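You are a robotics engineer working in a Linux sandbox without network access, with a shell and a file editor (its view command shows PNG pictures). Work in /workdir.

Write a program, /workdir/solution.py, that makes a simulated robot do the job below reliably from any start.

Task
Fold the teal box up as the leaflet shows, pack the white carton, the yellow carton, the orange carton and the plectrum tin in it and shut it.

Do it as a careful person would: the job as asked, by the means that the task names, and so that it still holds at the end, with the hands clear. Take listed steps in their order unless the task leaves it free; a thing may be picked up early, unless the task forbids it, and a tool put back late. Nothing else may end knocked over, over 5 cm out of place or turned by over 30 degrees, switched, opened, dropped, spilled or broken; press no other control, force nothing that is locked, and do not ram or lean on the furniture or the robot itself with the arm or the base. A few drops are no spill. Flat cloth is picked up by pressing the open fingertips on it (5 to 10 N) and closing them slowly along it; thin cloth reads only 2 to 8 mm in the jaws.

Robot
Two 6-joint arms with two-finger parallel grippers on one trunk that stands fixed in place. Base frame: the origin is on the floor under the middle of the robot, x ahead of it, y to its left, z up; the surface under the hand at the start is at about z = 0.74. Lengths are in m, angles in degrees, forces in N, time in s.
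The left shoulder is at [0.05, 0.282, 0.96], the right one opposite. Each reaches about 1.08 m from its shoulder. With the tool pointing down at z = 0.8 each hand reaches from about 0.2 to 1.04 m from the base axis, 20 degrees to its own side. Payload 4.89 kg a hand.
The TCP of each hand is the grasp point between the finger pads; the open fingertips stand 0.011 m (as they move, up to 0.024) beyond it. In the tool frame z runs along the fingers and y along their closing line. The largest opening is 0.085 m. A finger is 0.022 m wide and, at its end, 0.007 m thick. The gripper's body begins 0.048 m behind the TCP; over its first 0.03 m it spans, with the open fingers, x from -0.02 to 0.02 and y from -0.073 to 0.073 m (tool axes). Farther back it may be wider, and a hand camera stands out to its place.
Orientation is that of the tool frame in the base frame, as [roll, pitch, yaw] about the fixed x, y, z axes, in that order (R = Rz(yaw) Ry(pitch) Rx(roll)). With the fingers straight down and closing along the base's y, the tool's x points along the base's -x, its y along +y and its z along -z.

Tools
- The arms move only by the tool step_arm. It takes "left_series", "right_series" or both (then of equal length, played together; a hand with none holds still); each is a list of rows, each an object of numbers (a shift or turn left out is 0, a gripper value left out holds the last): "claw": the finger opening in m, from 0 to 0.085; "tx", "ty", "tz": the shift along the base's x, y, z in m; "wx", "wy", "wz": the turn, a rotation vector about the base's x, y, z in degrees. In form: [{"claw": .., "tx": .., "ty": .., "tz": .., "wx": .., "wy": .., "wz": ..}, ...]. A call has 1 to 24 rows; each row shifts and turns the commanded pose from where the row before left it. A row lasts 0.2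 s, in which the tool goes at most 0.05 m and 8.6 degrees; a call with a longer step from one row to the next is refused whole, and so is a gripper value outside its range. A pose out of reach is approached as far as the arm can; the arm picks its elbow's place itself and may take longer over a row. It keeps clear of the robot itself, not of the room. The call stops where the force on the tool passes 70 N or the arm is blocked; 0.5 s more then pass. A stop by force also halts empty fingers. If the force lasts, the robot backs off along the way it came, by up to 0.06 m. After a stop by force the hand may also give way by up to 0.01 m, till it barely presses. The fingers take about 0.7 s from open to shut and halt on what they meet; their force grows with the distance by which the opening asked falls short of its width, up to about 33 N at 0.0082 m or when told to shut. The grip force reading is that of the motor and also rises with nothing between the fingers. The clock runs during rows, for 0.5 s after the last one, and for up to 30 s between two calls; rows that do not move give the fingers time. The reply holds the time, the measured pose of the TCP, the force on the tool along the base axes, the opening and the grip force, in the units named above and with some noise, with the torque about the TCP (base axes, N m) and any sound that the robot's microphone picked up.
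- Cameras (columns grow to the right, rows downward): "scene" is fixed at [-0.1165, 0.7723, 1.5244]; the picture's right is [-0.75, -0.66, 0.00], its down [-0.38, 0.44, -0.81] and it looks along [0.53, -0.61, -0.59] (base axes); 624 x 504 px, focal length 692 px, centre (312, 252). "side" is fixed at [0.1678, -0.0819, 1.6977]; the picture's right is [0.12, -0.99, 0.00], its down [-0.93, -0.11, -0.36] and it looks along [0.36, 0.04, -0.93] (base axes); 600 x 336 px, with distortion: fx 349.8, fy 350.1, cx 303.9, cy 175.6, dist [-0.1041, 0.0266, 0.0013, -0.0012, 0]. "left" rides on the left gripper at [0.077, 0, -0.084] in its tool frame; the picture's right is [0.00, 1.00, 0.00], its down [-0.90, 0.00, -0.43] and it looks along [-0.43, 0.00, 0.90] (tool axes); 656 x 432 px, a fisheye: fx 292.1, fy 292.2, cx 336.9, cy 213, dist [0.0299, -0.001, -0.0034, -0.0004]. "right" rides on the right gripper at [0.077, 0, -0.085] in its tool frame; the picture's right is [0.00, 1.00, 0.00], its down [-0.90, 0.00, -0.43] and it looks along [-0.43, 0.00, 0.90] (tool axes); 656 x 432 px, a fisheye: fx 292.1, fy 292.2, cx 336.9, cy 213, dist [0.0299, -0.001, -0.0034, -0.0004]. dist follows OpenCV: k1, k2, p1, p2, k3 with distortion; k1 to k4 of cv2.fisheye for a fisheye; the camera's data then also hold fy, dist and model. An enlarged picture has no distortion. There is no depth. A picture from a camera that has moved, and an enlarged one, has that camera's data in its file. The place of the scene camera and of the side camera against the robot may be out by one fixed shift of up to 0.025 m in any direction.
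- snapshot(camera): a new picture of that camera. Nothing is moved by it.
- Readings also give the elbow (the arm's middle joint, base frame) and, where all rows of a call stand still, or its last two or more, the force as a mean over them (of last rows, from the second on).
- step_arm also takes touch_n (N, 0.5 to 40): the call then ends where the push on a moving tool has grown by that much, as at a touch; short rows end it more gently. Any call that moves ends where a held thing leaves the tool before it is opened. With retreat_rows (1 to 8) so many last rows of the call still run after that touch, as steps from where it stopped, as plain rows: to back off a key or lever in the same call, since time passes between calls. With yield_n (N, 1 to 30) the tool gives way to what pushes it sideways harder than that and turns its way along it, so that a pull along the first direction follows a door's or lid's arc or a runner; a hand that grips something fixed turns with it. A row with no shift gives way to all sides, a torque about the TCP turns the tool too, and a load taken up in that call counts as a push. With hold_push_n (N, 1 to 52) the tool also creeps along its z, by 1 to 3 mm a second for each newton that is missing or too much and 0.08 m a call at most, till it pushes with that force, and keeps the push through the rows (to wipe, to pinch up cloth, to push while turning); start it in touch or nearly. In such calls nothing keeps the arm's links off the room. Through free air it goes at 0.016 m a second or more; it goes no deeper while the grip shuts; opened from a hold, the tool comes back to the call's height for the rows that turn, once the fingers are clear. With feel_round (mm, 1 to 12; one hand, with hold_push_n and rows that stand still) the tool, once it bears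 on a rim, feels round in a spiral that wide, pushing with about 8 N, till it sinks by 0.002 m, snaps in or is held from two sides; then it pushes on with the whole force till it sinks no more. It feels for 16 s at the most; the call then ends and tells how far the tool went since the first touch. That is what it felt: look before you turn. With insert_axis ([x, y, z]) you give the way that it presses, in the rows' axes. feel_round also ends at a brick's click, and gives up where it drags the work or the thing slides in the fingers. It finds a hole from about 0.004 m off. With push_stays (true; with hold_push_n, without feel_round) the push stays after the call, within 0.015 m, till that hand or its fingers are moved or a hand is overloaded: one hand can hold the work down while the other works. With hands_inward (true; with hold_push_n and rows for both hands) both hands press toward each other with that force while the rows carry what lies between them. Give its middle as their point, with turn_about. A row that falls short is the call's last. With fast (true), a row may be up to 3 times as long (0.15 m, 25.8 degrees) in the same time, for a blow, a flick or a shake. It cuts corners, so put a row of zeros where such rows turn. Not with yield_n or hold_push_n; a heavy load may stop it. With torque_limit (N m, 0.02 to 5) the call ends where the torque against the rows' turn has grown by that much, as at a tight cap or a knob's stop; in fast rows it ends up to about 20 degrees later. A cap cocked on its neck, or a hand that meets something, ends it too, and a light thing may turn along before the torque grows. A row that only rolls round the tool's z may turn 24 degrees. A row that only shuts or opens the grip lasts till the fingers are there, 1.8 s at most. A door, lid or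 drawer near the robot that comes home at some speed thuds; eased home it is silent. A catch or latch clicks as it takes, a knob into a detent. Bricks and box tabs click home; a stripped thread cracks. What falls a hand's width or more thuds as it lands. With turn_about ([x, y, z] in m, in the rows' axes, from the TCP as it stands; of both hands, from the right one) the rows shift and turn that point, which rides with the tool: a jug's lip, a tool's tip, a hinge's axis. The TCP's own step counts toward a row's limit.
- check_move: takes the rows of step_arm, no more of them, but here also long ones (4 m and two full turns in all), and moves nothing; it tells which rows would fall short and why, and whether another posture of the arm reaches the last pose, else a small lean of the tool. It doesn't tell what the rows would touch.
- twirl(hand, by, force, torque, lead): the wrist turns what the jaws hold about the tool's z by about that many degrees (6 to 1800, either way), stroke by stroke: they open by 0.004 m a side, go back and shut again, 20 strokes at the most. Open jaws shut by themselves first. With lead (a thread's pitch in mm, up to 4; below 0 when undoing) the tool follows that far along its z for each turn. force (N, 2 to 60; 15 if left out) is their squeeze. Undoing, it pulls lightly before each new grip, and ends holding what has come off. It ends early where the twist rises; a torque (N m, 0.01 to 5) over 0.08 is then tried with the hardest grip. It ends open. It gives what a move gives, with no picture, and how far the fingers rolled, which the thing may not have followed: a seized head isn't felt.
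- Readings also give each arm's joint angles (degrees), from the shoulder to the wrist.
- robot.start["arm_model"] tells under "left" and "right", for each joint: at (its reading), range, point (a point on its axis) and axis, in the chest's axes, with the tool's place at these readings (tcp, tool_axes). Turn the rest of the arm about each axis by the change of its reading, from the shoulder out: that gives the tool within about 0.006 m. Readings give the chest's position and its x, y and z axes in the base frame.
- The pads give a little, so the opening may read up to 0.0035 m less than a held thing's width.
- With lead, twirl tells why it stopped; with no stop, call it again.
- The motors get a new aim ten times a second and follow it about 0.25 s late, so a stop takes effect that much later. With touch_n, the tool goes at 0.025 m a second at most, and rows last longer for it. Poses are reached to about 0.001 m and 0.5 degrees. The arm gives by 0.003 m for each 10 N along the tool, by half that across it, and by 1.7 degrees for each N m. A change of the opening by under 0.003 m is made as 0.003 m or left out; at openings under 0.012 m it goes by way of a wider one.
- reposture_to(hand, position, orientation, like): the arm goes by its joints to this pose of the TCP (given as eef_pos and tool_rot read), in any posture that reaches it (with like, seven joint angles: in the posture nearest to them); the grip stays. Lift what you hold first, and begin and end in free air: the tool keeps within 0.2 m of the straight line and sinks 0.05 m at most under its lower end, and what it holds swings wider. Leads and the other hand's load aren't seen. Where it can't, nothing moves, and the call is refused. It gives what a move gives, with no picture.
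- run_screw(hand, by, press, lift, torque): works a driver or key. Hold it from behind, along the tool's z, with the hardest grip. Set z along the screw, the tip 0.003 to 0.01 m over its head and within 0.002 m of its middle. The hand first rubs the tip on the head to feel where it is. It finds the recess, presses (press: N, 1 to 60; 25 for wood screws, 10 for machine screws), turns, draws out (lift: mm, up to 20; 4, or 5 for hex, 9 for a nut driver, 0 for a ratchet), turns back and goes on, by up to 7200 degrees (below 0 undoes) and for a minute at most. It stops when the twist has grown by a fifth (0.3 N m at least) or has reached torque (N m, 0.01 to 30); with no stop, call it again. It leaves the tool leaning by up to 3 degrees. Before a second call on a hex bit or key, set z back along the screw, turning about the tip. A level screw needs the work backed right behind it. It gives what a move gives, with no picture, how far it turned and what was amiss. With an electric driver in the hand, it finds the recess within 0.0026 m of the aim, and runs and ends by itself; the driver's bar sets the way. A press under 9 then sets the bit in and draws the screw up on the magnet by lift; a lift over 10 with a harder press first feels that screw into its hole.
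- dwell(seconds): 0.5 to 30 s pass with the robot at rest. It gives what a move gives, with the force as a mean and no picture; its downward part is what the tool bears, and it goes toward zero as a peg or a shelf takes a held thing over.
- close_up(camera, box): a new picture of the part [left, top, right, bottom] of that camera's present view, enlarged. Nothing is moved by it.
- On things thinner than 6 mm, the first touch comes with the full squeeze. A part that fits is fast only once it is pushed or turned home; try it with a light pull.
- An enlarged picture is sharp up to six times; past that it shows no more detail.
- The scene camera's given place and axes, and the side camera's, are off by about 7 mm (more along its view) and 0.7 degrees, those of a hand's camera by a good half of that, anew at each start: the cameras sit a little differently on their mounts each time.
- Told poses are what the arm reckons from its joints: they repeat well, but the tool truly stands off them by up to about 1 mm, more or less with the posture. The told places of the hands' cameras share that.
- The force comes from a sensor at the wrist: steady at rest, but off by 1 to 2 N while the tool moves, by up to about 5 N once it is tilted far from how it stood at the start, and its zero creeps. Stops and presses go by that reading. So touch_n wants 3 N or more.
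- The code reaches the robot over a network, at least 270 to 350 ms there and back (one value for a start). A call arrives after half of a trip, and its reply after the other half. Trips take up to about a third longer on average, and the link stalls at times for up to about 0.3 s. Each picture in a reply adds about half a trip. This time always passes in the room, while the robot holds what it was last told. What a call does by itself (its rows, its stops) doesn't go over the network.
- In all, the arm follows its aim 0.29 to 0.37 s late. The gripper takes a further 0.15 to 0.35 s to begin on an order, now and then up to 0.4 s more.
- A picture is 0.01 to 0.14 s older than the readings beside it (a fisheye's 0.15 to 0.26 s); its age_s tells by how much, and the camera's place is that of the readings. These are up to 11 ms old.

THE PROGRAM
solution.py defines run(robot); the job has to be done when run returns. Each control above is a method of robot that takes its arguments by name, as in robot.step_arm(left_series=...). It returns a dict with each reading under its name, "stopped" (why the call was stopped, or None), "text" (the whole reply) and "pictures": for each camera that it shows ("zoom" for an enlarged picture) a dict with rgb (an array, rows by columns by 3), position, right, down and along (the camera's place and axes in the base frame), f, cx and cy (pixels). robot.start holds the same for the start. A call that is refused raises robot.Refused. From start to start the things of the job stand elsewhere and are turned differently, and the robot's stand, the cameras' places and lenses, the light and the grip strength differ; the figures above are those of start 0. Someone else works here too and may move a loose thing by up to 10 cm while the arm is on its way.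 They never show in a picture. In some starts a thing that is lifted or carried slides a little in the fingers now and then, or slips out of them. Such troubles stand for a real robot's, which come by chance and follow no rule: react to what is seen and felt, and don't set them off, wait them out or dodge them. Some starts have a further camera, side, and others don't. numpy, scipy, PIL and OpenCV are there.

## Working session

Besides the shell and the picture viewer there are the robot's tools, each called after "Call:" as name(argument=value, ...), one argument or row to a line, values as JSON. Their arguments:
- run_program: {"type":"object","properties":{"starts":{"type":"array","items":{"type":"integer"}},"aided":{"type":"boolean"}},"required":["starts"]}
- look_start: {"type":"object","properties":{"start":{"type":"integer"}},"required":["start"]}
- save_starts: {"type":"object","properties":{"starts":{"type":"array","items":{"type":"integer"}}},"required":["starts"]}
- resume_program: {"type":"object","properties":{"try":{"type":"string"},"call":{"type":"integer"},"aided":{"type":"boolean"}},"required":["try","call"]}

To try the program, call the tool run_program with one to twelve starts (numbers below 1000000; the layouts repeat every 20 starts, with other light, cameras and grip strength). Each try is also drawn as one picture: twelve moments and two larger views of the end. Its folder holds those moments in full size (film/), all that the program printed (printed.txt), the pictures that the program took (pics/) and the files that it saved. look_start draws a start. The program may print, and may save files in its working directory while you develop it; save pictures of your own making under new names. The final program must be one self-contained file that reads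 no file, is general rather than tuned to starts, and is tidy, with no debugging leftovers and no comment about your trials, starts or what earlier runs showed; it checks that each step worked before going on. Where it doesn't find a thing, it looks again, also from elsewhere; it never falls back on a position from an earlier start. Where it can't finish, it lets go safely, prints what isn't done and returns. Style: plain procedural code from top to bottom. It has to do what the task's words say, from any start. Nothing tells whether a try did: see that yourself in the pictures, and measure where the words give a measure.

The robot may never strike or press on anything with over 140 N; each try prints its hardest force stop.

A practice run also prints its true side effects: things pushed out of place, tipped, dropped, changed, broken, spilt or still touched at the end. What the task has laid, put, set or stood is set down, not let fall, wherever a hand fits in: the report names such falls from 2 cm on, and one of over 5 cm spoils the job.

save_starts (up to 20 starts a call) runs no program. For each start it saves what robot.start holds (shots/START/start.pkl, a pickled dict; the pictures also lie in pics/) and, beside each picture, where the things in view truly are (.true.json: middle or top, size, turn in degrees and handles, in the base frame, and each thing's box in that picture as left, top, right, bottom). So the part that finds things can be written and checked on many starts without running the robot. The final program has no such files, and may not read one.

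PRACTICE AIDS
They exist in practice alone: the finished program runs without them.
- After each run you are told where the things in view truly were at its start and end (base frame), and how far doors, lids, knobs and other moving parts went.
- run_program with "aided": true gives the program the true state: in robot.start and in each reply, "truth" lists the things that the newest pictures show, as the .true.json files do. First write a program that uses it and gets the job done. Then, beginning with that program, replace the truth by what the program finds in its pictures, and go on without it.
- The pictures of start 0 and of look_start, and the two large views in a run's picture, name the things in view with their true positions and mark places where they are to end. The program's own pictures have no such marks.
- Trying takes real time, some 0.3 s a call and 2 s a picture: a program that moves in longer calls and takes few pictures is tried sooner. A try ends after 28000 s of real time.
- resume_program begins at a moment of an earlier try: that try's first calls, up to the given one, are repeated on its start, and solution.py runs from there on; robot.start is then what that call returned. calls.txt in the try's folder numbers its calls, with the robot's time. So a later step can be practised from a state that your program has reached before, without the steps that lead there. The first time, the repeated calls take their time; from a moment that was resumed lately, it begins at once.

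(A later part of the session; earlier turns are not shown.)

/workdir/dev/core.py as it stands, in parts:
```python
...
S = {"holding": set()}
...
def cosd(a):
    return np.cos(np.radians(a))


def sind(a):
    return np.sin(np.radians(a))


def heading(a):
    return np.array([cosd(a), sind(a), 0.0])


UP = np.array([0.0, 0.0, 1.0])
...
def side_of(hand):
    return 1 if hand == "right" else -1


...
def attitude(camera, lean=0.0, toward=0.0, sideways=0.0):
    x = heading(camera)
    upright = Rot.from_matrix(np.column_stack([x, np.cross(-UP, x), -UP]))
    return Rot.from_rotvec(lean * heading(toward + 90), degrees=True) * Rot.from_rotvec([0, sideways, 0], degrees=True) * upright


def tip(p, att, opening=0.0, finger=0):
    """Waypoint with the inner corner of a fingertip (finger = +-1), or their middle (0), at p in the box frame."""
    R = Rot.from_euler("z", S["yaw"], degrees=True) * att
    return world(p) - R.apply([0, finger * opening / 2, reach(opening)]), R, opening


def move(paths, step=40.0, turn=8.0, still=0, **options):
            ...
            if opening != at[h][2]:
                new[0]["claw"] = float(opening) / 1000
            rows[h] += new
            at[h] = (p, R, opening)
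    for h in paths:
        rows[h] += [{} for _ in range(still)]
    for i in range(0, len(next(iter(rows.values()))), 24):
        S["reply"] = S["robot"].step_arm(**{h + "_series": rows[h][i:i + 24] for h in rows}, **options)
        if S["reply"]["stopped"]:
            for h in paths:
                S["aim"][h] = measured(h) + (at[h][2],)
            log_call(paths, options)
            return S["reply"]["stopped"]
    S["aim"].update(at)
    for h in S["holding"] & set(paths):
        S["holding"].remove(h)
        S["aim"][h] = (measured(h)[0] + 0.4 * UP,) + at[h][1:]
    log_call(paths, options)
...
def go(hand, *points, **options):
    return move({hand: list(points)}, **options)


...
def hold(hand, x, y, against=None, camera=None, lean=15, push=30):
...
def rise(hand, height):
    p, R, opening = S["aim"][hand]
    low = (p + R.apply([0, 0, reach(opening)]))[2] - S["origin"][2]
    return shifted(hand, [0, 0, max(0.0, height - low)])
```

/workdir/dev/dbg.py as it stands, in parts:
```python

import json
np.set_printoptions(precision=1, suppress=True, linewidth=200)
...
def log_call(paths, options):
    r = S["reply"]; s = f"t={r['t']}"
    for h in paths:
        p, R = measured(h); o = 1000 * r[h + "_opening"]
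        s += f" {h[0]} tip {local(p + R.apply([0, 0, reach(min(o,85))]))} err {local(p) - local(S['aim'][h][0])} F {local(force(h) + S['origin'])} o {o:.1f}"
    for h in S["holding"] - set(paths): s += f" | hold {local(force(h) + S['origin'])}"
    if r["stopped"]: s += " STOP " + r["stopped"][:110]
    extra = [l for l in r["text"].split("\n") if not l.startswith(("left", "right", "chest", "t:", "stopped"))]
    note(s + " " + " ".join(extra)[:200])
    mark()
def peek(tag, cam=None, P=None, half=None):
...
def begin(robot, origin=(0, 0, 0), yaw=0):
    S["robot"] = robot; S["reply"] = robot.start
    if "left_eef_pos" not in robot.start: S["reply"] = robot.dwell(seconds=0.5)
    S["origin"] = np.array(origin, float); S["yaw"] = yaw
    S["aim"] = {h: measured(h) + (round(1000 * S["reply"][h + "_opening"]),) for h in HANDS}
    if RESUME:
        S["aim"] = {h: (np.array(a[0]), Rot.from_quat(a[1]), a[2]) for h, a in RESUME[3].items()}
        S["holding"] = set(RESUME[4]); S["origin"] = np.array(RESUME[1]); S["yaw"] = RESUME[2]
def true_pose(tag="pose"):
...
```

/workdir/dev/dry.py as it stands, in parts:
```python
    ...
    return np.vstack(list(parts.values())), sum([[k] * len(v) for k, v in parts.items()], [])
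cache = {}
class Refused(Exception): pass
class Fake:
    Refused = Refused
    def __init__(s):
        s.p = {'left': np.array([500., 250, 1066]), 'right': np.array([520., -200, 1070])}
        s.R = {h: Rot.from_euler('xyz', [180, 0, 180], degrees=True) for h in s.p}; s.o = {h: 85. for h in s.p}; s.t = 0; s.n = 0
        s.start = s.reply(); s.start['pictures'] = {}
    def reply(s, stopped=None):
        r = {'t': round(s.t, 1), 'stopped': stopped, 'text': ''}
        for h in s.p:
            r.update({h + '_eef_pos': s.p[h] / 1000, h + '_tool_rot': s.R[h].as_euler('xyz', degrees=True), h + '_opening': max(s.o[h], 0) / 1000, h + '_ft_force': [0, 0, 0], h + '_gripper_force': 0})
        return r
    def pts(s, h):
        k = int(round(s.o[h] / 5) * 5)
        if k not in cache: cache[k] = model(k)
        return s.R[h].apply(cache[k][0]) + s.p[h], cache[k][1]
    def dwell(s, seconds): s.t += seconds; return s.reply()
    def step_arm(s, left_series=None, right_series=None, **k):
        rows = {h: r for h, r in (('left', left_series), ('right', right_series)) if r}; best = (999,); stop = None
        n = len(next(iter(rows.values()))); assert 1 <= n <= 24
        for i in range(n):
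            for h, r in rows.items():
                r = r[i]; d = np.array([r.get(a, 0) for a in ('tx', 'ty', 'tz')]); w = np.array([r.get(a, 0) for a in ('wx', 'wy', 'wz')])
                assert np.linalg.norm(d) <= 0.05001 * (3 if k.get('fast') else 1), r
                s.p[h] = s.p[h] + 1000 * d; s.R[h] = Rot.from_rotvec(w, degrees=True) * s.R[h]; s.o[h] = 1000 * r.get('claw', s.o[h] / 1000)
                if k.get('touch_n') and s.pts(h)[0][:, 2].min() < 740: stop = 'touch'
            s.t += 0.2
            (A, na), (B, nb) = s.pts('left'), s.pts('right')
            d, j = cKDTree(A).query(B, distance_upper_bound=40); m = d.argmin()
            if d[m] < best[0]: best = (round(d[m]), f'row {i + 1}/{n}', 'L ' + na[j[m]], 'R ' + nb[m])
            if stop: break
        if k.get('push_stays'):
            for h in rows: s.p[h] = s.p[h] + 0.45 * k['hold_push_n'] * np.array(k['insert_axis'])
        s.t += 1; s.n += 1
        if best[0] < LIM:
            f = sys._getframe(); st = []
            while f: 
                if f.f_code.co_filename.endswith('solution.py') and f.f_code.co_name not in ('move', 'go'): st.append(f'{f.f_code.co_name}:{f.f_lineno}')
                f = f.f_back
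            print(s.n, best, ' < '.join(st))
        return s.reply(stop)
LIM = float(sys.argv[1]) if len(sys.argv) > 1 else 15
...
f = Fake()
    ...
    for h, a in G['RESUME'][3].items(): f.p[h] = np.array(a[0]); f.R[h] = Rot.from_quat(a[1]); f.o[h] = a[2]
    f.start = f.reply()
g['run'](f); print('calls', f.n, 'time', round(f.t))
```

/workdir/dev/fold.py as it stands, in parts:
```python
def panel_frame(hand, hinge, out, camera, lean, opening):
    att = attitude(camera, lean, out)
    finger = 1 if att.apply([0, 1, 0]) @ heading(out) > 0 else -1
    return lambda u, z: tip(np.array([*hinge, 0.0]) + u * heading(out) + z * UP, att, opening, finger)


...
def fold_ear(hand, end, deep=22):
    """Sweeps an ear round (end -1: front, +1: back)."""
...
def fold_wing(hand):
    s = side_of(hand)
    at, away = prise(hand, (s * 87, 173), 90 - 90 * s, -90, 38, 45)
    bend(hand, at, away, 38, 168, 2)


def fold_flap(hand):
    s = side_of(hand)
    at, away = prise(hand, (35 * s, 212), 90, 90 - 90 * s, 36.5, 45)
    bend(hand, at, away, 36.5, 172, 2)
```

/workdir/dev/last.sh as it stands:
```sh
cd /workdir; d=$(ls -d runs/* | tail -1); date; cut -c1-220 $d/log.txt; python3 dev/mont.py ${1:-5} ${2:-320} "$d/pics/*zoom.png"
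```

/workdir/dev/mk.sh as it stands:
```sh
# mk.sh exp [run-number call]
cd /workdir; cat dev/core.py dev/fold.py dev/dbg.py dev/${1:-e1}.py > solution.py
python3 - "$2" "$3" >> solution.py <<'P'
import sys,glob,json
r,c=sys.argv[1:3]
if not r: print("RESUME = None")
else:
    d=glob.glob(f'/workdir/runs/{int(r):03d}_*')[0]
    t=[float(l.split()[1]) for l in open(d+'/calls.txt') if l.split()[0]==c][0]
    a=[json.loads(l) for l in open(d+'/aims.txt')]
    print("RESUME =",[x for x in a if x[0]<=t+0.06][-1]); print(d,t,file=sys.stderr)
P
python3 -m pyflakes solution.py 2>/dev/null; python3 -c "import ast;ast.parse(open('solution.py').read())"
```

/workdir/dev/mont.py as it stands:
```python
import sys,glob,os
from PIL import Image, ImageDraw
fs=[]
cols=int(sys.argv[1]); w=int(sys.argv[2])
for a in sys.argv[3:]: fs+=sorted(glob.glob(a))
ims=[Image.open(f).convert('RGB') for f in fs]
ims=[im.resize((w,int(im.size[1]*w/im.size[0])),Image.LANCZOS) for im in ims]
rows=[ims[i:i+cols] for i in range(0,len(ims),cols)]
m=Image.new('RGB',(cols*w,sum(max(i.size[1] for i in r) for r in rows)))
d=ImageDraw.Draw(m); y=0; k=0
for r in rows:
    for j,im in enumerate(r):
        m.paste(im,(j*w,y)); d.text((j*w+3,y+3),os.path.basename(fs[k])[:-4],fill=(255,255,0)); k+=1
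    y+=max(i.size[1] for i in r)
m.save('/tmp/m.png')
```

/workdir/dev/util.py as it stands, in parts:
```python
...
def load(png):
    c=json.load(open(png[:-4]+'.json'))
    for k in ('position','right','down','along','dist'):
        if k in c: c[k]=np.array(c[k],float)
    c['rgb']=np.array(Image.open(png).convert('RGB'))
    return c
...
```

Call:
resume_program(
  try="runs/029_start14",
  call=118,
  aided=true,
)

```text
start 14: the program crashed; ended at 328 s after 52 calls; force stops 0; side effects: po box lid is still touched; picture: runs/030_start14/film.png
truly, at the start (base frame, m): teal box middle [0.545, 0.079, 0.741], turned -90.0 degrees; white carton middle [0.551, 0.324, 0.75], turned 2.0 degrees; teal box inside top [0.546, 0.079, 0.743], turned -90.0 degrees; yellow carton middle [0.644, 0.361, 0.75], turned -96.0 degrees; orange carton middle [0.617, -0.242, 0.75], turned 21.0 degrees; plectrum tin middle [0.573, -0.141, 0.748], turned -16.0 degrees; teal box left side middle [0.545, 0.194, 0.741], turned to 0.0 degrees (shut 90.0, open 0.0); teal box left back ear middle [0.626, 0.193, 0.741], turned to 0.0 degrees (shut 90.0, open 0.0); teal box left front ear middle [0.461, 0.194, 0.741], turned to -0.0 degrees (shut 90.0, open 0.0); teal box left lid wing middle [0.706, 0.182, 0.741], turned to 0.0 degrees (shut 90.0, open 0.0); teal box right back ear middle [0.625, -0.035, 0.741], turned to 0.0 degrees (shut 90.0, open 0.0); teal box right lid wing middle [0.705, -0.025, 0.741], turned to 0.0 degrees (shut 90.0, open 0.0); teal box right side middle [0.544, -0.035, 0.741], turned to 0.0 degrees (shut 90.0, open 0.0); teal box back wall middle [0.626, 0.079, 0.741], turned to -0.0 degrees (shut 90.0, open 0.0); teal box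 front wall middle [0.463, 0.08, 0.741], turned to -0.0 degrees (shut 90.0, open 0.0); teal box right front ear middle [0.46, -0.034, 0.741], turned to -0.0 degrees (shut 90.0, open 0.0)
truly, at the end (base frame, m): teal box middle [0.574, 0.078, 0.742], turned -89.0 degrees; white carton middle [0.551, 0.324, 0.75], turned 2.0 degrees; teal box inside top [0.576, 0.078, 0.743], turned -89.0 degrees; yellow carton middle [0.644, 0.361, 0.75], turned -96.0 degrees; orange carton middle [0.617, -0.242, 0.75], turned 21.0 degrees; plectrum tin middle [0.573, -0.141, 0.748], turned -16.0 degrees; teal box left lid wing middle [0.732, 0.186, 0.742], turned to 0.2 degrees (shut 90.0, open 0.0); teal box lid middle [0.732, 0.082, 0.741], turned to 0.0 degrees (shut 90.0, open 0.0); teal box left back ear middle [0.653, 0.172, 0.764], turned to -0.5 degrees (shut 90.0, open 0.0); teal box back wall middle [0.656, 0.08, 0.741], turned to -0.0 degrees (shut 90.0, open 0.0); teal box lid flap middle [0.804, 0.084, 0.742], turned to 0.1 degrees (shut 90.0, open 0.0); teal box right lid wing middle [0.737, -0.003, 0.758], turned to 95.4 degrees (shut 90.0, open 0.0); teal box right back ear middle [0.633, 0.013, 0.764], turned to 86.6 degrees (shut 90.0, open 0.0); teal box left side middle [0.572, 0.17, 0.764], turned to 89.2 degrees (shut 90.0, open 0.0); teal box left front ear middle [0.517, 0.14, 0.764], turned to 89.6 degrees (shut 90.0, open 0.0); teal box inner wall middle [0.522, 0.077, 0.764], turned to 89.6 degrees (shut 90.0, open 0.0)
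truly, parts that move: teal box left side turns from 90 (shut) to 0 (open) degrees: 0 at the start, 0 to 89.2 on the way, 89.2 at the end; teal box left back ear turns from 90 (shut) to 0 (open) degrees: 0 at the start, -0.6 to 0 on the way, -0.5 at the end; teal box left front ear turns from 90 (shut) to 0 (open) degrees: -0 at the start, -0 to 90.8 on the way, 89.6 at the end; teal box left lid wing turns from 90 (shut) to 0 (open) degrees: 0 at the start, 0 to 0.2 on the way, 0.2 at the end; teal box right back ear turns from 90 (shut) to 0 (open) degrees: 0 at the start, -0.6 to 155.8 on the way, 86.6 at the end; teal box right lid wing turns from 90 (shut) to 0 (open) degrees: 0 at the start, 0 to 165.9 on the way, 95.4 at the end; teal box right side turns from 90 (shut) to 0 (open) degrees: 0 at the start, 0 to 89.2 on the way, 89.2 at the end; teal box back wall turns from 90 (shut) to 0 (open) degrees: -0 at the start, -0 to -0 on the way, -0 at the end
Traceback (most recent call last):
  File "solution.py", line 352, in run
    fold_flap("right")
    ~~~~~~~~~^^^^^^^^^
  File "solution.py", line 280, in fold_flap
    at, away = prise(hand, (35 * s, 212), 90, 90 - 90 * s, 36.5, 45)
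               ~~~~~^^^^^^^^^^^^^^^^^^^^^^^^^^^^^^^^^^^^^^^^^^^^^^^^
  File "solution.py", line 165, in prise
    raise Trouble("prise")
<run_path>.Trouble: prise
```

```bash
cd /workdir; sh dev/last.sh 6 280
```

```text
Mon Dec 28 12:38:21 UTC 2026
t=232.3 l tip [ 50.2 -54.1  79.3] err [ 0.3 -0.1 -0.7] F [0.  0.5 0.2] o 0.0 
t=235.2 l tip [-44.5   0.1   6.4] err [0.5 0.1 0.1] F [-0.4  0.1  0.7] o 0.0 
t=237.3 l tip [-44.3   0.    5.6] err [ 0.8 -0.2 -0.7] F [-0.1 -0.7 23.6] o 0.0 
['stopped', 'text', 't', 'left_eef_pos', 'left_tool_rot', 'left_ft_force', 'left_mean force', 'left_still pressing with', 'left_ft_torque', 'left_opening', 'left_gripper_force', 'left_joint angles', 'left_elbow', 'right_
t=239.8 r tip [151.   92.4  13.3] err [-0.4  0.4  0.7] F [0.1 0.1 0.5] o 60.4 | hold [-0.2 -1.2 31.1] 
t=244.8 r tip [99.3 20.1 13.4] err [-0.1  0.1  0.8] F [-0.5  0.7 -0.1] o 60.4 | hold [-0.2 -1.  30.5] 
  <ear round> ([0.575, 0.078, 0.741], -88.0, 0) RBE=155.8 RS=89.2 LS=89.2 LFE=89.6 IW=89.6 WT=89.5 FW=89.3 LBE=-0.6
t=248.9 r tip [93.7 79.7 77.3] err [ 0.2 -0.3  0.7] F [-0.4  0.1 -0.7] o 60.4 | hold [-0.5 -1.1 30.6] 
  <ear let go> ([0.575, 0.078, 0.741], -88.0, 0) LS=89.2 LFE=89.6 IW=89.6 WT=89.5 FW=89.3 RBE=86.6 LBE=-0.6 RS=89.2
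t=251.3 l tip [-45.   -2.4  75. ] err [ 0.   0.  -0.4] F [-0.5 -0.1  0.3] o 0.0 
t=254.5 l tip [-44.7 173.1   6.5] err [0.3 0.2 0.2] F [-0.4  0.6  1.1] o 0.0 
t=256.6 l tip [-44.7 173.3   5.9] err [ 0.4  0.1 -0.4] F [-5.1 -1.1 22.5] o 0.0 
  <pose> ([0.574, 0.078, 0.742], -88.0, 0) RBE=86.6 LBE=-0.6 RS=89.2 WT=89.5 LS=89.2
t=259.4 r tip [114.3 173.5   8.4] err [0.1 0.5 0.2] F [0.  0.7 0.8] o 36.4 | hold [-5.9 -1.8 31.3] 
t=261.3 r tip [114.  173.2   4.4] err [0. 0. 0.] F [-0.1  1.3  2.2] o 36.4 | hold [-6.  -1.6 30.9] STOP stopped in row 4 (right hand): the force on the tool changed by as much as was asked; the commanded pose now l 
t=263.4 r tip [104.9 173.5   4.4] err [4.4 0.5 0.6] F [9.7 0.4 1.3] o 37.6 | hold [-6.6 -1.6 30.6] 
t=264.6 r tip [104.6 173.5   4.3] err [5.7 0.5 0.5] F [13.1 -1.9  2.2] o 37.9 | hold [-6.6 -1.5 30.6] 
z0 0.5 r 29.3
t=267.5 r tip [ 95.2 173.5  27.9] err [4.8 0.5 2.3] F [13.  -1.4  6.4] o 37.9 | hold [-6.4 -1.2 30.6] 
  <prised> ([0.574, 0.078, 0.742], -88.0, 0) RLW=40.9 LBE=-0.6 RBE=86.6 RS=89.2 LS=89.2 LFE=89.6
t=275.8 r tip [ 43.1 173.2  12.6] err [0.3 0.2 0.8] F [1.3 2.  3.3] o 36.7 | hold [-6.  -1.5 30.8] 
  <bent> ([0.574, 0.078, 0.742], -88.0, 0) RLW=165.9 LBE=-0.6 RBE=86.6 LS=89.2 RS=89.2 LFE=89.6
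t=279.0 r tip [100.1 172.8  78.5] err [ 0.4 -0.3  0.3] F [0.  0.3 0.4] o 36.4 | hold [-6.5 -1.6 30.8] 
  <let go> ([0.574, 0.078, 0.742], -88.0, 0) RLW=95.4 LBE=-0.6 RBE=86.6 LS=89.2 RS=89.2 LFE=89.6
t=281.4 l tip [-42.3 170.6  73.3] err [ 0.   0.  -0.4] F [-0.5  0.3  0.2] o 0.0 
t=283.9 l tip [-45.  150.9   7.8] err [0.1 0.8 0.5] F [0.1 1.  1.2] o 0.0 
t=285.9 l tip [-45.  150.6   6.9] err [-0.   0.5 -0.4] F [-0.9 -6.  23.5] o 0.0 
  <pose> ([0.574, 0.078, 0.742], -88.0, 0) LBE=-0.6 RLW=95.4 RBE=86.6 LS=89.2 RS=89.2 LFE=89.6
t=290.1 r tip [ 41.  230.7  78.3] err [ 6.6 -7.3 70.1] F [ 0.1  0.7 -0.2] o 36.4 | hold [-0.1 -7.6 31. ] 
t=292.1 r tip [ 41.2 230.2  69.8] err [ 6.8 -7.8 69.6] F [0.1 0.4 0. ] o 36.4 | hold [-0.5 -7.8 31. ] 
t=294.2 r tip [ 40.6 216.2  68.8] err [ 6.3 -7.8 69.3] F [0.3 1.6 0.2] o 36.4 | hold [-0.8 -8.  30.9] 
t=295.5 r tip [ 41.2 211.1  69.1] err [ 6.8 -7.9 69.6] F [0.2 0.9 0. ] o 36.4 | hold [-0.8 -8.  31. ] 
t=296.9 r tip [ 40.9 205.8  69. ] err [ 6.5 -8.  69.5] F [ 0.2  1.  -0.2] o 36.4 | hold [-0.5 -8.  31. ] 
t=298.1 r tip [ 41.1 201.1  69.2] err [ 6.8 -7.5 69.7] F [0.1 1.1 0.4] o 36.4 | hold [-0.5 -8.1 31.3] 
z0 -3.7 r 14.1
t=301.1 r tip [ 41.1 196.6  79.9] err [ 6.7 -7.8 69.4] F [-0.1  1.1 -0.2] o 36.4 | hold [-0.5 -7.4 31. ] 
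  <prised> ([0.574, 0.078, 0.742], -88.0, 0) LBE=-0.6 RLW=95.4 RBE=86.6 LS=89.2 LFE=89.6 IW=89.6
t=303.5 r tip [ 42.4 217.  145.7] err [  8.1 -21.  137.5] F [0.1 0.5 0.2] o 36.4 | hold [ 0.9 -5.4 28.8] 
t=305.4 r tip [ 42.6 216.1 138.1] err [  8.3 -21.8 137.9] F [0.1 0.9 0.1] o 36.4 | hold [ 0.7 -5.3 28.2] 
t=307.5 r tip [ 42.  203.1 137.3] err [  7.6 -20.9 137.8] F [0.2 1.  0. ] o 36.4 | hold [ 1.1 -5.2 28.3] 
t=308.7 r tip [ 42.3 197.3 136.7] err [  7.9 -21.  137.2] F [-0.1  0.9  0. ] o 36.4 | hold [ 0.9 -5.6 28.8] 
t=309.9 r tip [ 41.9 191.9 136.8] err [  7.6 -20.9 137.3] F [ 0.1  0.9 -0.2] o 36.4 | hold [ 0.9 -5.3 29. ] 
t=311.2 r tip [ 42.4 186.4 137.2] err [  8.  -20.6 137.7] F [0.2 1.3 0.5] o 36.4 | hold [ 1.  -5.2 28.2] 
z0 -3.7 r 12.6
t=314.1 r tip [ 42.3 182.5 147.1] err [  8.  -20.9 137.6] F [0.1 0.7 0. ] o 36.4 | hold [ 1.1 -5.1 28.6] 
  <prised> ([0.574, 0.078, 0.742], -88.0, 0) LBE=-0.5 RLW=95.4 RBE=86.6 LS=89.2 LFE=89.6 IW=89.6
t=316.6 r tip [ 42.7 196.3 213.3] err [  8.4 -41.8 205.2] F [0.  0.4 0.1] o 36.4 | hold [ 1.6 -5.5 30.1] 
t=318.5 r tip [ 43.  195.2 205.5] err [  8.7 -42.9 205.4] F [-0.5  0.6  0.7] o 36.4 | hold [ 1.2 -6.  30.4] 
t=320.5 r tip [ 42.7 182.  204.7] err [  8.3 -42.1 205.3] F [-0.1  0.8  0.5] o 36.4 | hold [ 0.9 -6.1 30.7] 
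t=321.8 r tip [ 43.1 175.7 205.1] err [  8.7 -42.4 205.7] F [0.2 0.6 0.2] o 36.4 | hold [ 1.3 -5.9 30.5] 
t=323.3 r tip [ 42.6 169.2 204.3] err [  8.3 -42.7 204.9] F [-0.1  0.4  0.3] o 36.4 | hold [ 1.1 -5.9 30.1] 
t=324.6 r tip [ 43.2 163.4 204.6] err [  8.8 -42.2 205.2] F [-0.2  0.9  0.2] o 36.4 | hold [ 1.  -5.7 30.6] 
z0 -3.7 r 11.0
t=327.5 r tip [ 42.9 160.5 213.7] err [  8.5 -42.  205.5] F [0.1 1.  0.1] o 36.4 | hold [ 1.2 -6.  30.1] 
  <prised> ([0.574, 0.078, 0.742], -89.0, 0) LBE=-0.5 RLW=95.4 RBE=86.6 LS=89.2 LFE=89.6 IW=89.6
```

View /tmp/m.png

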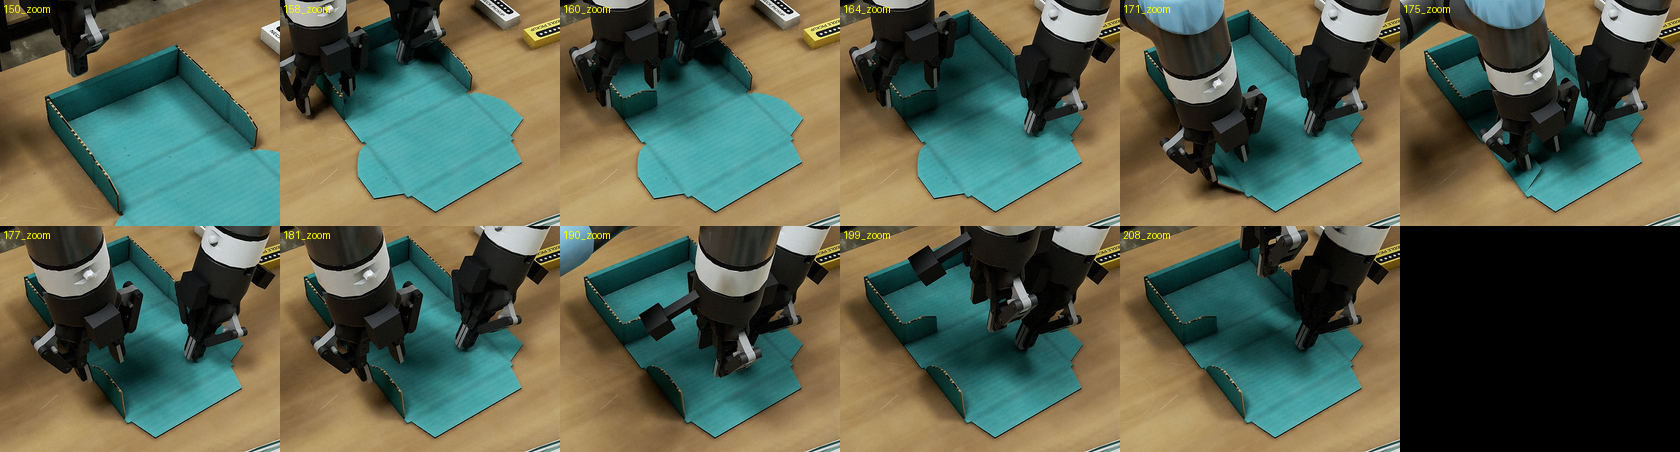

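```bash
cd /workdir; grep -n "28[5-9]\.\|290\." runs/030_start14/calls.txt; python3 - <<'E'
import re
s=open('/workdir/dev/dbg.py').read()
s=s.replace('''    extra = [l for l in r["text"].split("\\n") if not l.startswith(("left", "right", "chest", "t:", "stopped"))]''','''    extra = [l for l in r["text"].split("\\n") if not re.match(r"(left|right)_(eef|tool|ft|opening|gripper|joint|elbow|mean|still)|(left|right) joints allow|chest|t:|stopped", l)]''').replace("import json","import json, re").replace('" ".join(extra)[:200]','" ".join(extra)[:400]')
open('/workdir/dev/dbg.py','w').write(s)
E
sed -i 's/cut -c1-220/cut -c1-${3:-260}/' dev/last.sh
cat > dev/e2.py <<'E'
def run(robot):
    begin(robot)
    at = panel_frame("right", (35, 212), 90, 0, 10, 36)
    go("right", rise("right", 75), at(43.5, 75), at(43.5, 5))
    print(S["reply"]["text"]); print(list(S["reply"]))
    r = robot.check_move(right_series=[dict(tz=-0.06)])
    print(r)
E
```

```text
145:145 285.9 s step_arm
146:146 286.3 s close_up
147:147 290.1 s step_arm
```

```bash
cd /workdir; sh dev/mk.sh e2 30 146
```

```text
/workdir/runs/030_start14 286.3
```

Call:
resume_program(
  try="runs/030_start14",
  call=146,
  aided=true,
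)

```text
start 14: the program ran to its end; ended at 291 s after 2 calls; force stops 0; side effects: po box lid is still touched; picture: runs/031_start14/film.png
truly, at the start (base frame, m): teal box middle [0.545, 0.079, 0.741], turned -90.0 degrees; white carton middle [0.551, 0.324, 0.75], turned 2.0 degrees; teal box inside top [0.546, 0.079, 0.743], turned -90.0 degrees; yellow carton middle [0.644, 0.361, 0.75], turned -96.0 degrees; orange carton middle [0.617, -0.242, 0.75], turned 21.0 degrees; plectrum tin middle [0.573, -0.141, 0.748], turned -16.0 degrees; teal box left side middle [0.545, 0.194, 0.741], turned to 0.0 degrees (shut 90.0, open 0.0); teal box left back ear middle [0.626, 0.193, 0.741], turned to 0.0 degrees (shut 90.0, open 0.0); teal box left front ear middle [0.461, 0.194, 0.741], turned to -0.0 degrees (shut 90.0, open 0.0); teal box left lid wing middle [0.706, 0.182, 0.741], turned to 0.0 degrees (shut 90.0, open 0.0); teal box right back ear middle [0.625, -0.035, 0.741], turned to 0.0 degrees (shut 90.0, open 0.0); teal box right lid wing middle [0.705, -0.025, 0.741], turned to 0.0 degrees (shut 90.0, open 0.0); teal box right side middle [0.544, -0.035, 0.741], turned to 0.0 degrees (shut 90.0, open 0.0); teal box back wall middle [0.626, 0.079, 0.741], turned to -0.0 degrees (shut 90.0, open 0.0); teal box front wall middle [0.463, 0.08, 0.741], turned to -0.0 degrees (shut 90.0, open 0.0); teal box right front ear middle [0.46, -0.034, 0.741], turned to -0.0 degrees (shut 90.0, open 0.0)
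truly, at the end (base frame, m): teal box middle [0.574, 0.078, 0.742], turned -88.0 degrees; white carton middle [0.551, 0.324, 0.75], turned 2.0 degrees; teal box inside top [0.576, 0.078, 0.743], turned -88.0 degrees; yellow carton middle [0.644, 0.361, 0.75], turned -96.0 degrees; orange carton middle [0.617, -0.242, 0.75], turned 21.0 degrees; plectrum tin middle [0.573, -0.141, 0.748], turned -16.0 degrees; teal box left lid wing middle [0.732, 0.186, 0.742], turned to 0.2 degrees (shut 90.0, open 0.0); teal box lid middle [0.732, 0.082, 0.741], turned to 0.0 degrees (shut 90.0, open 0.0); teal box left back ear middle [0.653, 0.172, 0.764], turned to -0.6 degrees (shut 90.0, open 0.0); teal box back wall middle [0.656, 0.08, 0.741], turned to -0.0 degrees (shut 90.0, open 0.0); teal box lid flap middle [0.804, 0.084, 0.742], turned to 0.1 degrees (shut 90.0, open 0.0); teal box right lid wing middle [0.737, -0.003, 0.758], turned to 95.4 degrees (shut 90.0, open 0.0); teal box right back ear middle [0.633, 0.013, 0.764], turned to 86.6 degrees (shut 90.0, open 0.0); teal box left side middle [0.572, 0.17, 0.764], turned to 89.2 degrees (shut 90.0, open 0.0); box folding leaflet middle [0.996, 0.087, 0.873], turned -101.0 degrees; teal box left front ear middle [0.516, 0.14, 0.764], turned to 89.6 degrees (shut 90.0, open 0.0)
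truly, parts that move: teal box left side turns from 90 (shut) to 0 (open) degrees: 0 at the start, 0 to 89.2 on the way, 89.2 at the end; teal box left back ear turns from 90 (shut) to 0 (open) degrees: 0 at the start, -0.6 to 0 on the way, -0.6 at the end; teal box left front ear turns from 90 (shut) to 0 (open) degrees: -0 at the start, -0 to 89.6 on the way, 89.6 at the end; teal box left lid wing turns from 90 (shut) to 0 (open) degrees: 0 at the start, 0 to 0.2 on the way, 0.2 at the end; teal box right back ear turns from 90 (shut) to 0 (open) degrees: 0 at the start, -0.6 to 155.8 on the way, 86.6 at the end; teal box right lid wing turns from 90 (shut) to 0 (open) degrees: 0 at the start, 0 to 165.9 on the way, 95.4 at the end; teal box right side turns from 90 (shut) to 0 (open) degrees: 0 at the start, 0 to 89.2 on the way, 89.2 at the end; teal box back wall turns from 90 (shut) to 0 (open) degrees: -0 at the start, -0 to -0 on the way, -0 at the end
8, 0.743], 'size': [0.156, 0.081], 'yaw': -88.0}, {'name': 'yellow carton', 'centre': [0.644, 0.361, 0.75], 'size': [0.082, 0.032, 0.02], 'yaw': -96.0, 'tilt': 0, 'foot_top_z': [0.74, 0.76]}, {'name': 'orange carton', 'centre': [0.617, -0.242, 0.75], 'size': [0.082, 0.032, 0.02], 'yaw': 21.0, 'tilt': 0, 'foot_top_z': [0.74, 0.76]}, {'name': 'plectrum tin', 'centre': [0.573, -0.141, 0.748], 'size': [0.048, 0.048, 0.016], 'yaw': -16.0, 'tilt': 0, 'foot_top_z': [0.74, 0.756]}, {'name': 'teal box left lid wing', 'centre': [0.732, 0.186, 0.742], 'handles': [[0.742, 0.199, 0.742]], 'moves': 'turns', 'axis': [1.0, 0.03, 0.0], 'pivot': [0.73, 0.169, 0.741], 'now': 0.2, 'shut_open': [90.0, 0.0]}, {'name': 'teal box lid', 'centre': [0.732, 0.082, 0.741], 'moves': 'turns', 'axis': [0.03, -1.0, 0.0], 'pivot': [0.678, 0.081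, 0.741], 'now': 0.0, 'shut_open': [90.0, 0.0]}, {'name': 'teal box left back ear', 'centre': [0.653, 0.172, 0.764], 'handles': [[0.672, 0.173, 0.755]], 'moves': 'turns', 'axis': [0.0, -0.01, -1.0], 'pivot': [0.627, 0.171, 0.765], 'now': -0.6, 'shut_open': [90.0, 0.0]}, {'name': 'teal box back wall', 'centre': [0.656, 0.08, 0.741], 'moves': 'turns', 'axis': [0.03, -1.0, 0.0], 'pivot': [0.633, 0.08, 0.742], 'now': -0.0, 'shut_open': [90.0, 0.0]}, {'name': 'teal box lid flap', 'centre': [0.804, 0.084, 0.742], 'handles': [[0.815, 0.084, 0.742]], 'moves': 'turns', 'axis': [0.03, -1.0, 0.0], 'pivot': [0.786, 0.084, 0.741], 'now': 0.1, 'shut_open': [90.0, 0.0]}, {'name': 'teal box right lid wing', 'centre': [0.737, -0.003, 0.758], 'handles': [[0.747, -0.002, 0.77]], 'moves': 'turns', 'axis': [-1.0, -0.03, 0.0], 'pivot': [0.735, -0.005, 0.741], 'now': 95.4, 'shut_open': [90.0, 0.0]}, {'name': 'teal box right back ear', 'centre': [0.633, 0.013, 0.764], 'handles': [[0.634, 0.032, 0.76]], 'moves': 'turns', 'axis': [0.0, -0.01, 1.0], 'pivot': [0.632, -0.012, 0.765], 'now': 86.6, 'shut_open': [90.0, 0.0]}, {'name': 'teal box left side', 'centre': [0.572, 0.17, 0.764], 'moves': 'turns', 'axis': [1.0, 0.03, 0.0], 'pivot': [0.572, 0.17, 0.741], 'now': 89.2, 'shut_open': [90.0, 0.0]}, {'name': 'box folding leaflet', 'centre': [0.996, 0.087, 0.873], 'size': [0.42, 0.193, 0.265], 'yaw': -101.0, 'tilt': 0, 'foot_top_z': [0.74, 1.005]}, {'name': 'teal box left front ear', 'centre': [0.516, 0.14, 0.764], 'handles': [[0.517, 0.117, 0.756]], 'moves': 'turns', 'axis': [0.0, 0.01, 1.0], 'pivot': [0.516, 0.168, 0.765], 'now': 89.6, 'shut_open': [90.0, 0.0]}], 'pictures': {}}
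```

```bash
cd /workdir; cut -c1-900 runs/031_start14/printed.txt; cat runs/031_start14/log.txt
```

```text
t: 290.2
left_eef_pos: [0.7228, 0.1369, 0.7693]
left_tool_rot: [179.8, 22.1, 91.7]
left_ft_force: [-8.2, 0.3, 31.2]
left_still pressing with: 30
left_ft_torque: [0.05, 0.31, -0.02]
left_opening: 0.0
left_gripper_force: 33.9
left_joint angles: [5.0, 44.3, 0.0, 90.6, 137.8, 68.1, -82.7]
left_elbow: [0.355, 0.3871, 1.264]
right_eef_pos: [0.8094, 0.0437, 0.84]
right_tool_rot: [170.3, 0.0, -95.8]
right_ft_force: [0.6, -0.1, 0.2]
right_ft_torque: [0.05, 0.04, 0.0]
right_opening: 0.0364
right_gripper_force: 0.0
right_joint angles: [21.7, 79.2, 0.0, 2.9, 73.5, 85.5, -62.8]
right_elbow: [0.4451, -0.2587, 1.0391]
right hand out of reach, approached as far as the arm can: row 13 (row 13: joint 3 at its end (1 is at the shoulder); short by 0.01 m and 8.0 degrees)
right joints allow a turn about the tool's z of: [230.0, -110.0]
chest position: [-0.0009, -0.0001, 0.96]
chest axes: [[1.0, 0.0, 0.0009], [0.0, 1.0, 0.0001], [-0.0009, -0.0001, 1.0]]
['stopped', 'text', 't', 'left_eef_pos', 'left_tool_rot', 'left_ft_force', 'left_still pressing with', 'left_ft_torque', 'left_opening', 'left_gripper_force', 'left_joint angles', 'left_elbow', 'right_eef_pos', 'right_tool_rot', 'right_ft_force', 'right_ft_torque', 'right_opening', 'right_gripper_force', 'right_joint angles', 'right_elbow', 'right hand out of reach, approached as far as the arm can', "right joints allow a turn about the tool's z of", 'chest position', 'chest axes', 'truth', 'pictures']
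{'stopped': None, 'text': 'every row is in reach', 'every row is in reach': '', 'truth': [{'name': 'teal box', 'centre': [0.574, 0.078, 0.742], 'size': [0.183, 0.118, 0.003], 'yaw': -88.0, 'tilt': 0, 'foot_top_z': [0.74, 0.743]}, {'name': 'white carton', 'centre': [0.551, 0.324, 0.75], 'size': [0.082, 0.032, 0.02], 'yaw': 2.0, 'tilt': 0, 'foot_top_z': [0.74, 0.76]}, {'name': 'teal box inside', 'top': [0.576, 0.078, 0.743], 'size': [0.156, 0.081], 'yaw': -88.0}, {'name': 'yellow carton', 'centre': [0.644, 0.361, 0.75], 'size': [0.082, 0.032, 0.02], 'yaw': -96.0, 'tilt': 0, 'foot_top_z': [0.74, 0.76]}, {'name': 'orange carton', 'centre': [0.617, -0.242, 0.75], 'size': [0.082, 0.032, 0.02], 'yaw': 21.0, 'tilt': 0, 'foot_top_z': [0.74, 0.76]}, {'name': 'plectrum tin', 'centre': [0.573, -0.141, 0.748], 'size': [0.048, 0.048, 0.016], 'yaw': -16.0, 'tilt': 0, 'foot_top_z': [0.74, 0.756]}, {'nam
t=290.2 r tip [ 41.4 230.4  77.6] err [ 6.9 -7.6 69.4] F [0.1 0.6 0.2] o 36.4 | hold [-0.6 -8.2 31.2] right hand out of reach, approached as far as the arm can: row 13 (row 13: joint 3 at its end (1 is at the shoulder); short by 0.01 m and 8.0 degrees)
```

```bash
cd /workdir; python3 - <<'E'
import pickle, numpy as np, pprint
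np.set_printoptions(precision=4, suppress=True)
s=pickle.load(open('shots/14/start.pkl','rb'))
print([k for k in s])
pprint.pprint(s['arm_model'], width=200)
for i in range(20):
    s=pickle.load(open(f'shots/{i}/start.pkl','rb'))
    print(i, s['chest position'], s['left_eef_pos'], s['right_eef_pos'], s['left_tool_rot'], s['right_tool_rot'], list(s['pictures']))
E
```

```text
['stopped', 'text', 't', 'left_eef_pos', 'left_tool_rot', 'left_ft_force', 'left_ft_torque', 'left_opening', 'left_gripper_force', 'left_joint angles', 'left_elbow', 'right_eef_pos', 'right_tool_rot', 'right_ft_force', 'right_ft_torque', 'right_opening', 'right_gripper_force', 'right_joint angles', 'right_elbow', 'chest position', 'chest axes', 'pictures', 'arm_model']
{'left': {'at': [-6.44, 4.39, 0.0, 105.39, 109.87, 89.98, -6.45],
          'axis': [[0.0, 0.0, -1.0], [-0.1122, 0.9937, 0.0], [0.0, 0.0, 0.0], [-0.1122, 0.9937, 0.0], [0.1122, -0.9937, 0.0], [0.9937, 0.1122, 0.0015], [-0.0015, 0.0002, 1.0]],
          'point': [[0.06, 0.42, 0.0], [0.0755, 0.2829, 0.0], [0.0755, 0.2829, 0.0], [0.0932, 0.4167, 0.4238], [0.4597, 0.4581, 0.2911], [0.4739, 0.3319, 0.2911], [0.5735, 0.3431, 0.1912]],
          'range': [[-170.0, 170.0], [-95.0, 112.0], [0.0, 0.0], [2.0, 164.0], [-66.0, 273.0], [-170.0, 170.0], [-175.0, 175.0]],
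          'slides': [False, False, False, False, False, False, False],
          'tcp': [0.5737, 0.3431, 0.0492],
          'tool_axes': [[-1.0, 0.0001, -0.0015], [0.0001, 1.0, -0.0002], [0.0015, -0.0002, -1.0]]},
 'right': {'at': [4.24, 17.73, 0.0, 88.95, 106.66, 90.04, 4.24],
           'axis': [[0.0, 0.0, 1.0], [-0.074, 0.9973, 0.0], [0.0, 0.0, 0.0], [-0.074, 0.9973, 0.0], [0.074, -0.9973, 0.0], [-0.9973, -0.074, 0.0003], [-0.0003, -0.0007, -1.0]],
           'point': [[0.06, -0.42, 0.0], [0.0498, -0.2824, 0.0], [0.0498, -0.2824, 0.0], [0.1886, -0.4034, 0.4048], [0.563, -0.3757, 0.2923], [0.5536, -0.249, 0.2923], [0.6533, -0.2417, 0.1923]],
           'range': [[-170.0, 170.0], [-95.0, 112.0], [0.0, 0.0], [2.0, 164.0], [-66.0, 273.0], [-170.0, 170.0], [-175.0, 175.0]],
           'slides': [False, False, False, False, False, False, False],
           'tcp': [0.6533, -0.2418, 0.0502],
           'tool_axes': [[-1.0, -0.0001, 0.0003], [-0.0001, 1.0, -0.0007], [-0.0003, -0.0007, -1.0]]}}
0 [0.0, -0.0001, 0.9599] [0.5004, 0.253, 1.0664] [0.5248, -0.1967, 1.0735] [180.0, 0.0, 180.0] [179.9, 0.0, -180.0] ['scene', 'right', 'left', 'side']
1 [0.0002, -0.0002, 0.96] [0.5866, 0.1908, 1.072] [0.6241, -0.353, 1.0461] [180.0, 0.0, 180.0] [-180.0, 0.0, 180.0] ['scene', 'right', 'left', 'side']
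2 [-0.0001, -0.0001, 0.9601] [0.5318, 0.1771, 1.0261] [0.6991, -0.3683, 1.0158] [-180.0, 0.0, 180.0] [-179.8, 0.1, -179.9] ['scene', 'right', 'left', 'side']
3 [0.0001, -0.0, 0.9599] [0.5049, 0.3303, 1.0649] [0.5469, -0.1221, 1.0606] [-180.0, 0.0, 180.0] [179.9, 0.0, -180.0] ['scene', 'right', 'left', 'side']
4 [-0.0, 0.0002, 0.9601] [0.6654, 0.3399, 0.9982] [0.585, -0.232, 1.0379] [-179.9, 0.0, -180.0] [-180.0, 0.0, 180.0] ['scene', 'right', 'left', 'side']
5 [-0.0, 0.0, 0.9599] [0.695, 0.3382, 1.0103] [0.5471, -0.1221, 1.0444] [-179.9, 0.0, 180.0] [180.0, 0.0, -180.0] ['scene', 'right', 'left', 'side']
6 [-0.0001, 0.0002, 0.9602] [0.6598, 0.2575, 1.0072] [0.5949, -0.2664, 1.0503] [180.0, 0.0, 180.0] [180.0, 0.0, 180.0] ['scene', 'right', 'left', 'side']
7 [0.0, -0.0001, 0.9601] [0.6132, 0.1071, 1.0694] [0.5786, -0.3335, 1.002] [-180.0, 0.0, -179.9] [-180.0, 0.0, -180.0] ['scene', 'right', 'left', 'side']
8 [0.0001, -0.0001, 0.96] [0.6304, 0.2638, 1.0682] [0.5704, -0.2869, 1.0317] [-180.0, 0.0, 180.0] [-180.0, 0.0, -180.0] ['scene', 'right', 'left', 'side']
9 [-0.0, -0.0001, 0.9602] [0.6248, 0.2252, 0.9749] [0.644, -0.2913, 1.0342] [-180.0, 0.0, -180.0] [180.0, 0.0, -180.0] ['scene', 'right', 'left', 'side']
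10 [-0.0, 0.0001, 0.96] [0.6091, 0.3423, 1.0456] [0.6117, -0.1256, 1.0481] [-180.0, 0.0, 180.0] [179.9, 0.0, 180.0] ['scene', 'right', 'left', 'side']
11 [0.0001, 0.0, 0.9601] [0.7102, 0.3324, 1.0242] [0.7331, -0.2983, 0.9815] [-180.0, -0.1, -179.9] [180.0, 0.0, 180.0] ['scene', 'right', 'left', 'side']
12 [-0.0, 0.0, 0.9602] [0.5651, 0.2964, 0.9868] [0.5496, -0.1096, 1.0525] [-180.0, -0.1, -180.0] [-179.9, 0.0, -180.0] ['scene', 'right', 'left', 'side']
13 [0.0001, 0.0001, 0.9597] [0.555, 0.0791, 1.082] [0.5317, -0.4034, 1.0226] [-179.9, -0.2, -180.0] [-179.9, 0.0, -179.9] ['scene', 'right', 'left', 'side']
14 [-0.0001, -0.0001, 0.96] [0.5739, 0.3431, 1.0092] [0.6535, -0.2418, 1.0101] [-180.0, 0.1, -180.0] [180.0, 0.0, -180.0] ['scene', 'right', 'left', 'side']
15 [-0.0001, -0.0002, 0.9599] [0.4728, 0.441, 0.974] [0.5546, -0.082, 1.0111] [-180.0, 0.0, 180.0] [180.0, 0.0, 180.0] ['scene', 'right', 'left', 'side']
16 [0.0001, 0.0001, 0.9599] [0.5525, 0.3556, 1.0608] [0.5371, -0.1619, 1.07] [179.9, 0.0, 179.9] [-179.9, 0.0, 179.9] ['scene', 'right', 'left', 'side']
17 [-0.0, -0.0, 0.96] [0.6772, 0.3875, 1.0698] [0.5359, -0.1644, 1.0228] [-180.0, 0.0, -180.0] [-180.0, 0.0, 180.0] ['scene', 'right', 'left', 'side']
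18 [0.0001, -0.0001, 0.96] [0.5391, 0.1534, 1.0785] [0.6347, -0.2786, 1.0438] [180.0, 0.0, 180.0] [-180.0, 0.0, 180.0] ['scene', 'right', 'left', 'side']
19 [-0.0001, -0.0002, 0.96] [0.5674, 0.1773, 1.0422] [0.5656, -0.2691, 0.9782] [-180.0, 0.0, -180.0] [-180.0, 0.0, 180.0] ['scene', 'right', 'left', 'side']
```

```bash
cd /workdir; python3 - <<'E'
s=open('dev/dry.py').read()
s=s.replace("cache = {}\n", '''cache = {}
import pickle
ARM = pickle.load(open('/workdir/shots/14/start.pkl', 'rb'))['arm_model']
IDX = [0, 1, 3, 4, 5, 6]
def fk(h, q):
    m = ARM[h]; R = np.eye(3); t = np.zeros(3); P = []; A = []
    for j, i in enumerate(IDX):
        a = np.array(m['axis'][i]); a /= np.linalg.norm(a); p = np.array(m['point'][i])
        P.append(R @ p + t); A.append(R @ a)
        Q = Rot.from_rotvec(a * np.radians(q[j] - m['at'][i])).as_matrix()
        t = t + R @ (p - Q @ p); R = R @ Q
    up = np.array([0, 0, 0.96])
    return R @ np.array(m['tcp']) + t + up, R @ np.array(m['tool_axes']).T, np.array(P) + up, np.array(A)
def ik(h, q, p, R, n=25):
    q = np.array(q, float)
    for _ in range(n):
        x, M, P, A = fk(h, q)
        e = np.r_[p - x, 0.3 * Rot.from_matrix(R @ M.T).as_rotvec()]
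        if np.abs(e).max() < 3e-4: break
        J = np.vstack([np.cross(A, x - P).T, 0.3 * A.T])
        d = np.degrees(J.T @ np.linalg.solve(J @ J.T + 1e-4 * np.eye(6), e))
        q += d * min(1, 20 / np.abs(d).max()); q[2] = max(q[2], 2)
    return q, np.abs(e).max(), P
def capsules(h, P, x):
    pts = []
    for a, b, r in ((P[2], P[3], .045), (P[3], P[4], .046), (P[4], P[5], .046)):
        pts += [np.r_[a + (b - a) * t, r] for t in np.linspace(0, 1, 12)]
    ax = (P[5] - x) / np.linalg.norm(P[5] - x)
    pts += [np.r_[x + ax * t, .045] for t in np.linspace(.17, .27, 6)]
    return np.array(pts)
''')
s=s.replace("s.o = {h: 85. for h in s.p};", "s.o = {h: 85. for h in s.p}; s.q = {h: np.array(ARM[h]['at'])[IDX] for h in s.p};")
s=s.replace("best = (999,); stop = None","best = (999,); stop = None; warn = {}")
s=s.replace("            s.t += 0.2\n", '''            s.t += 0.2; caps = {}
            for h in s.p:
                s.q[h], e, P = ik(h, s.q[h], s.p[h] / 1000, s.R[h].as_matrix())
                rng = np.array(ARM[h]['range'])[IDX]; margin = np.minimum(s.q[h] - rng[:, 0], rng[:, 1] - s.q[h])
                if h in rows and (e > 1e-3 or margin.min() < 10): warn[h] = f'{h} REACH err {e * 1000:.0f} q {s.q[h].round()}'
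                caps[h] = capsules(h, P, s.p[h] / 1000)
            a, b = caps.values()
            gap = 1000 * (np.linalg.norm(a[:, None, :3] - b[None, :, :3], axis=2) - a[:, None, 3] - b[None, :, 3]).min()
            if gap < min(25, warn.get('gap', 99)): warn['gap'] = round(gap)
''')
s=s.replace("if best[0] < LIM:","if best[0] < LIM or warn:").replace("print(s.n, best,","print(s.n, best if best[0] < LIM else '', warn or '',")
s=s.replace("    f.start = f.reply()\n","    for h in f.p: f.q[h] = ik(h, f.q[h], f.p[h] / 1000, f.R[h].as_matrix(), 200)[0]\n    f.start = f.reply()\n")
open('dev/dry.py','w').write(s)
s=open('dev/core.py').read()
s=s.replace('''        if S["reply"]["stopped"]:
''','''        if "out of reach" in S["reply"]["text"]:
            S["reply"]["stopped"] = "out of reach"
        if S["reply"]["stopped"]:
''')
open('dev/core.py','w').write(s)
E
cat >> dev/fold.py <<'E'


def carry(hand, origin, yaw):
    """Takes the tray by its front wall and slides it to that place."""
    att = attitude(90 - 90 * side_of(hand))
    grip = [0, -55.6, 20]
    go(hand, rise(hand, 75), tip([0, -55.6, 75], att, 40), tip(grip, att, 40))
    go(hand, tip(grip, att, 0), still=1)
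    start, turn = S["origin"], S["yaw"]
    path = []
    for k in np.linspace(0, 1, 5)[1:]:
        S["origin"], S["yaw"] = start + k * (origin - start), turn + k * (yaw - turn)
        path.append(tip(grip, att, 0))
    go(hand, *path, step=15, turn=4)
    go(hand, tip(grip, att, 40), still=1)
    go(hand, rise(hand, 75))


def raise_back(hand):
    s = side_of(hand)
    def at(wall, opening, depth=14, lid=0):
        along, normal = heading(90) * cosd(wall + lid) + UP * sind(wall + lid), heading(-90) * sind(wall + lid) + UP * cosd(wall + lid)
        hinge = np.array([86 * s, 59, 1.5]) + 45 * (heading(90) * cosd(wall) + UP * sind(wall))
        return tip(hinge + 58 * along + depth * normal, attitude(90 - 90 * s, wall + lid - 35, -90), opening)
    def at(wall, opening, depth=14, lid=0):
        along, normal = heading(90) * cosd(wall + lid) + UP * sind(wall + lid), heading(-90) * sind(wall + lid) + UP * cosd(wall + lid)
        hinge = np.array([86 * s, 59, 1.5]) + 45 * (heading(90) * cosd(wall) + UP * sind(wall))
        return tip(hinge + 58 * along + depth * normal, attitude(90, wall + lid - 30, -90), opening)
    go(hand, rise(hand, 75), at(0, 36, 75), at(0, 36))
    go(hand, at(0, 0), still=1)
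    peek("pinched")
    go(hand, *[at(a, 0) for a in np.linspace(0, 88, 12)[1:]], step=12, still=10)
    peek("up")
    go(hand, *[at(a, 0) for a in np.linspace(88, 52, 6)[1:]], step=12)
    go(hand, at(52, 36), still=1)
    go(hand, at(52, 36, 75))
    peek("let go")
E
cat > dev/e2.py <<'E'
def run(robot):
    begin(robot)
    S["peekat"] = [0, 110, 20]; S["peekhalf"] = 0.2
    go("left", rise("left", 75), tip([-200, 100, 100], attitude(180)))
    carry("right", np.array([490., 40, 740]), -90)
    true_pose()
    go("right", tip([130, 130, 80], attitude(0)))
    hold("left", -45, 150, 90, lean=22)
    fold_flap("right")
    go("left", rise("left", 75), tip([-150, 173, 80], attitude(-90, 9, 180), 36))
    hold("right", 45, 160, 180)
    true_pose()
    fold_wing("left")
    hold("right", 45, 0)
    true_pose()
    fold_ear("left", 1)
    go("right", rise("right", 75), tip([130, 130, 80], attitude(0)))
    hold("left", -45, 0)
    true_pose()
    raise_back("right")
E
sh dev/mk.sh e2 30 146;  python3 dev/dry.py 15
```

```text
14 (11, 'row 24/24', 'L smallbox', 'R smallbox')  bend:175 < fold_flap:283 < run:387
15 (11, 'row 3/3', 'L smallbox', 'R smallbox')  bend:175 < fold_flap:283 < run:387
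24 (8, 'row 24/24', 'L link-1', 'R smallbox')  bend:175 < fold_wing:277 < run:391
25 (8, 'row 3/3', 'L link-1', 'R smallbox')  bend:175 < fold_wing:277 < run:391
calls 42 time 111/workdir/runs/030_start14 286.3
```

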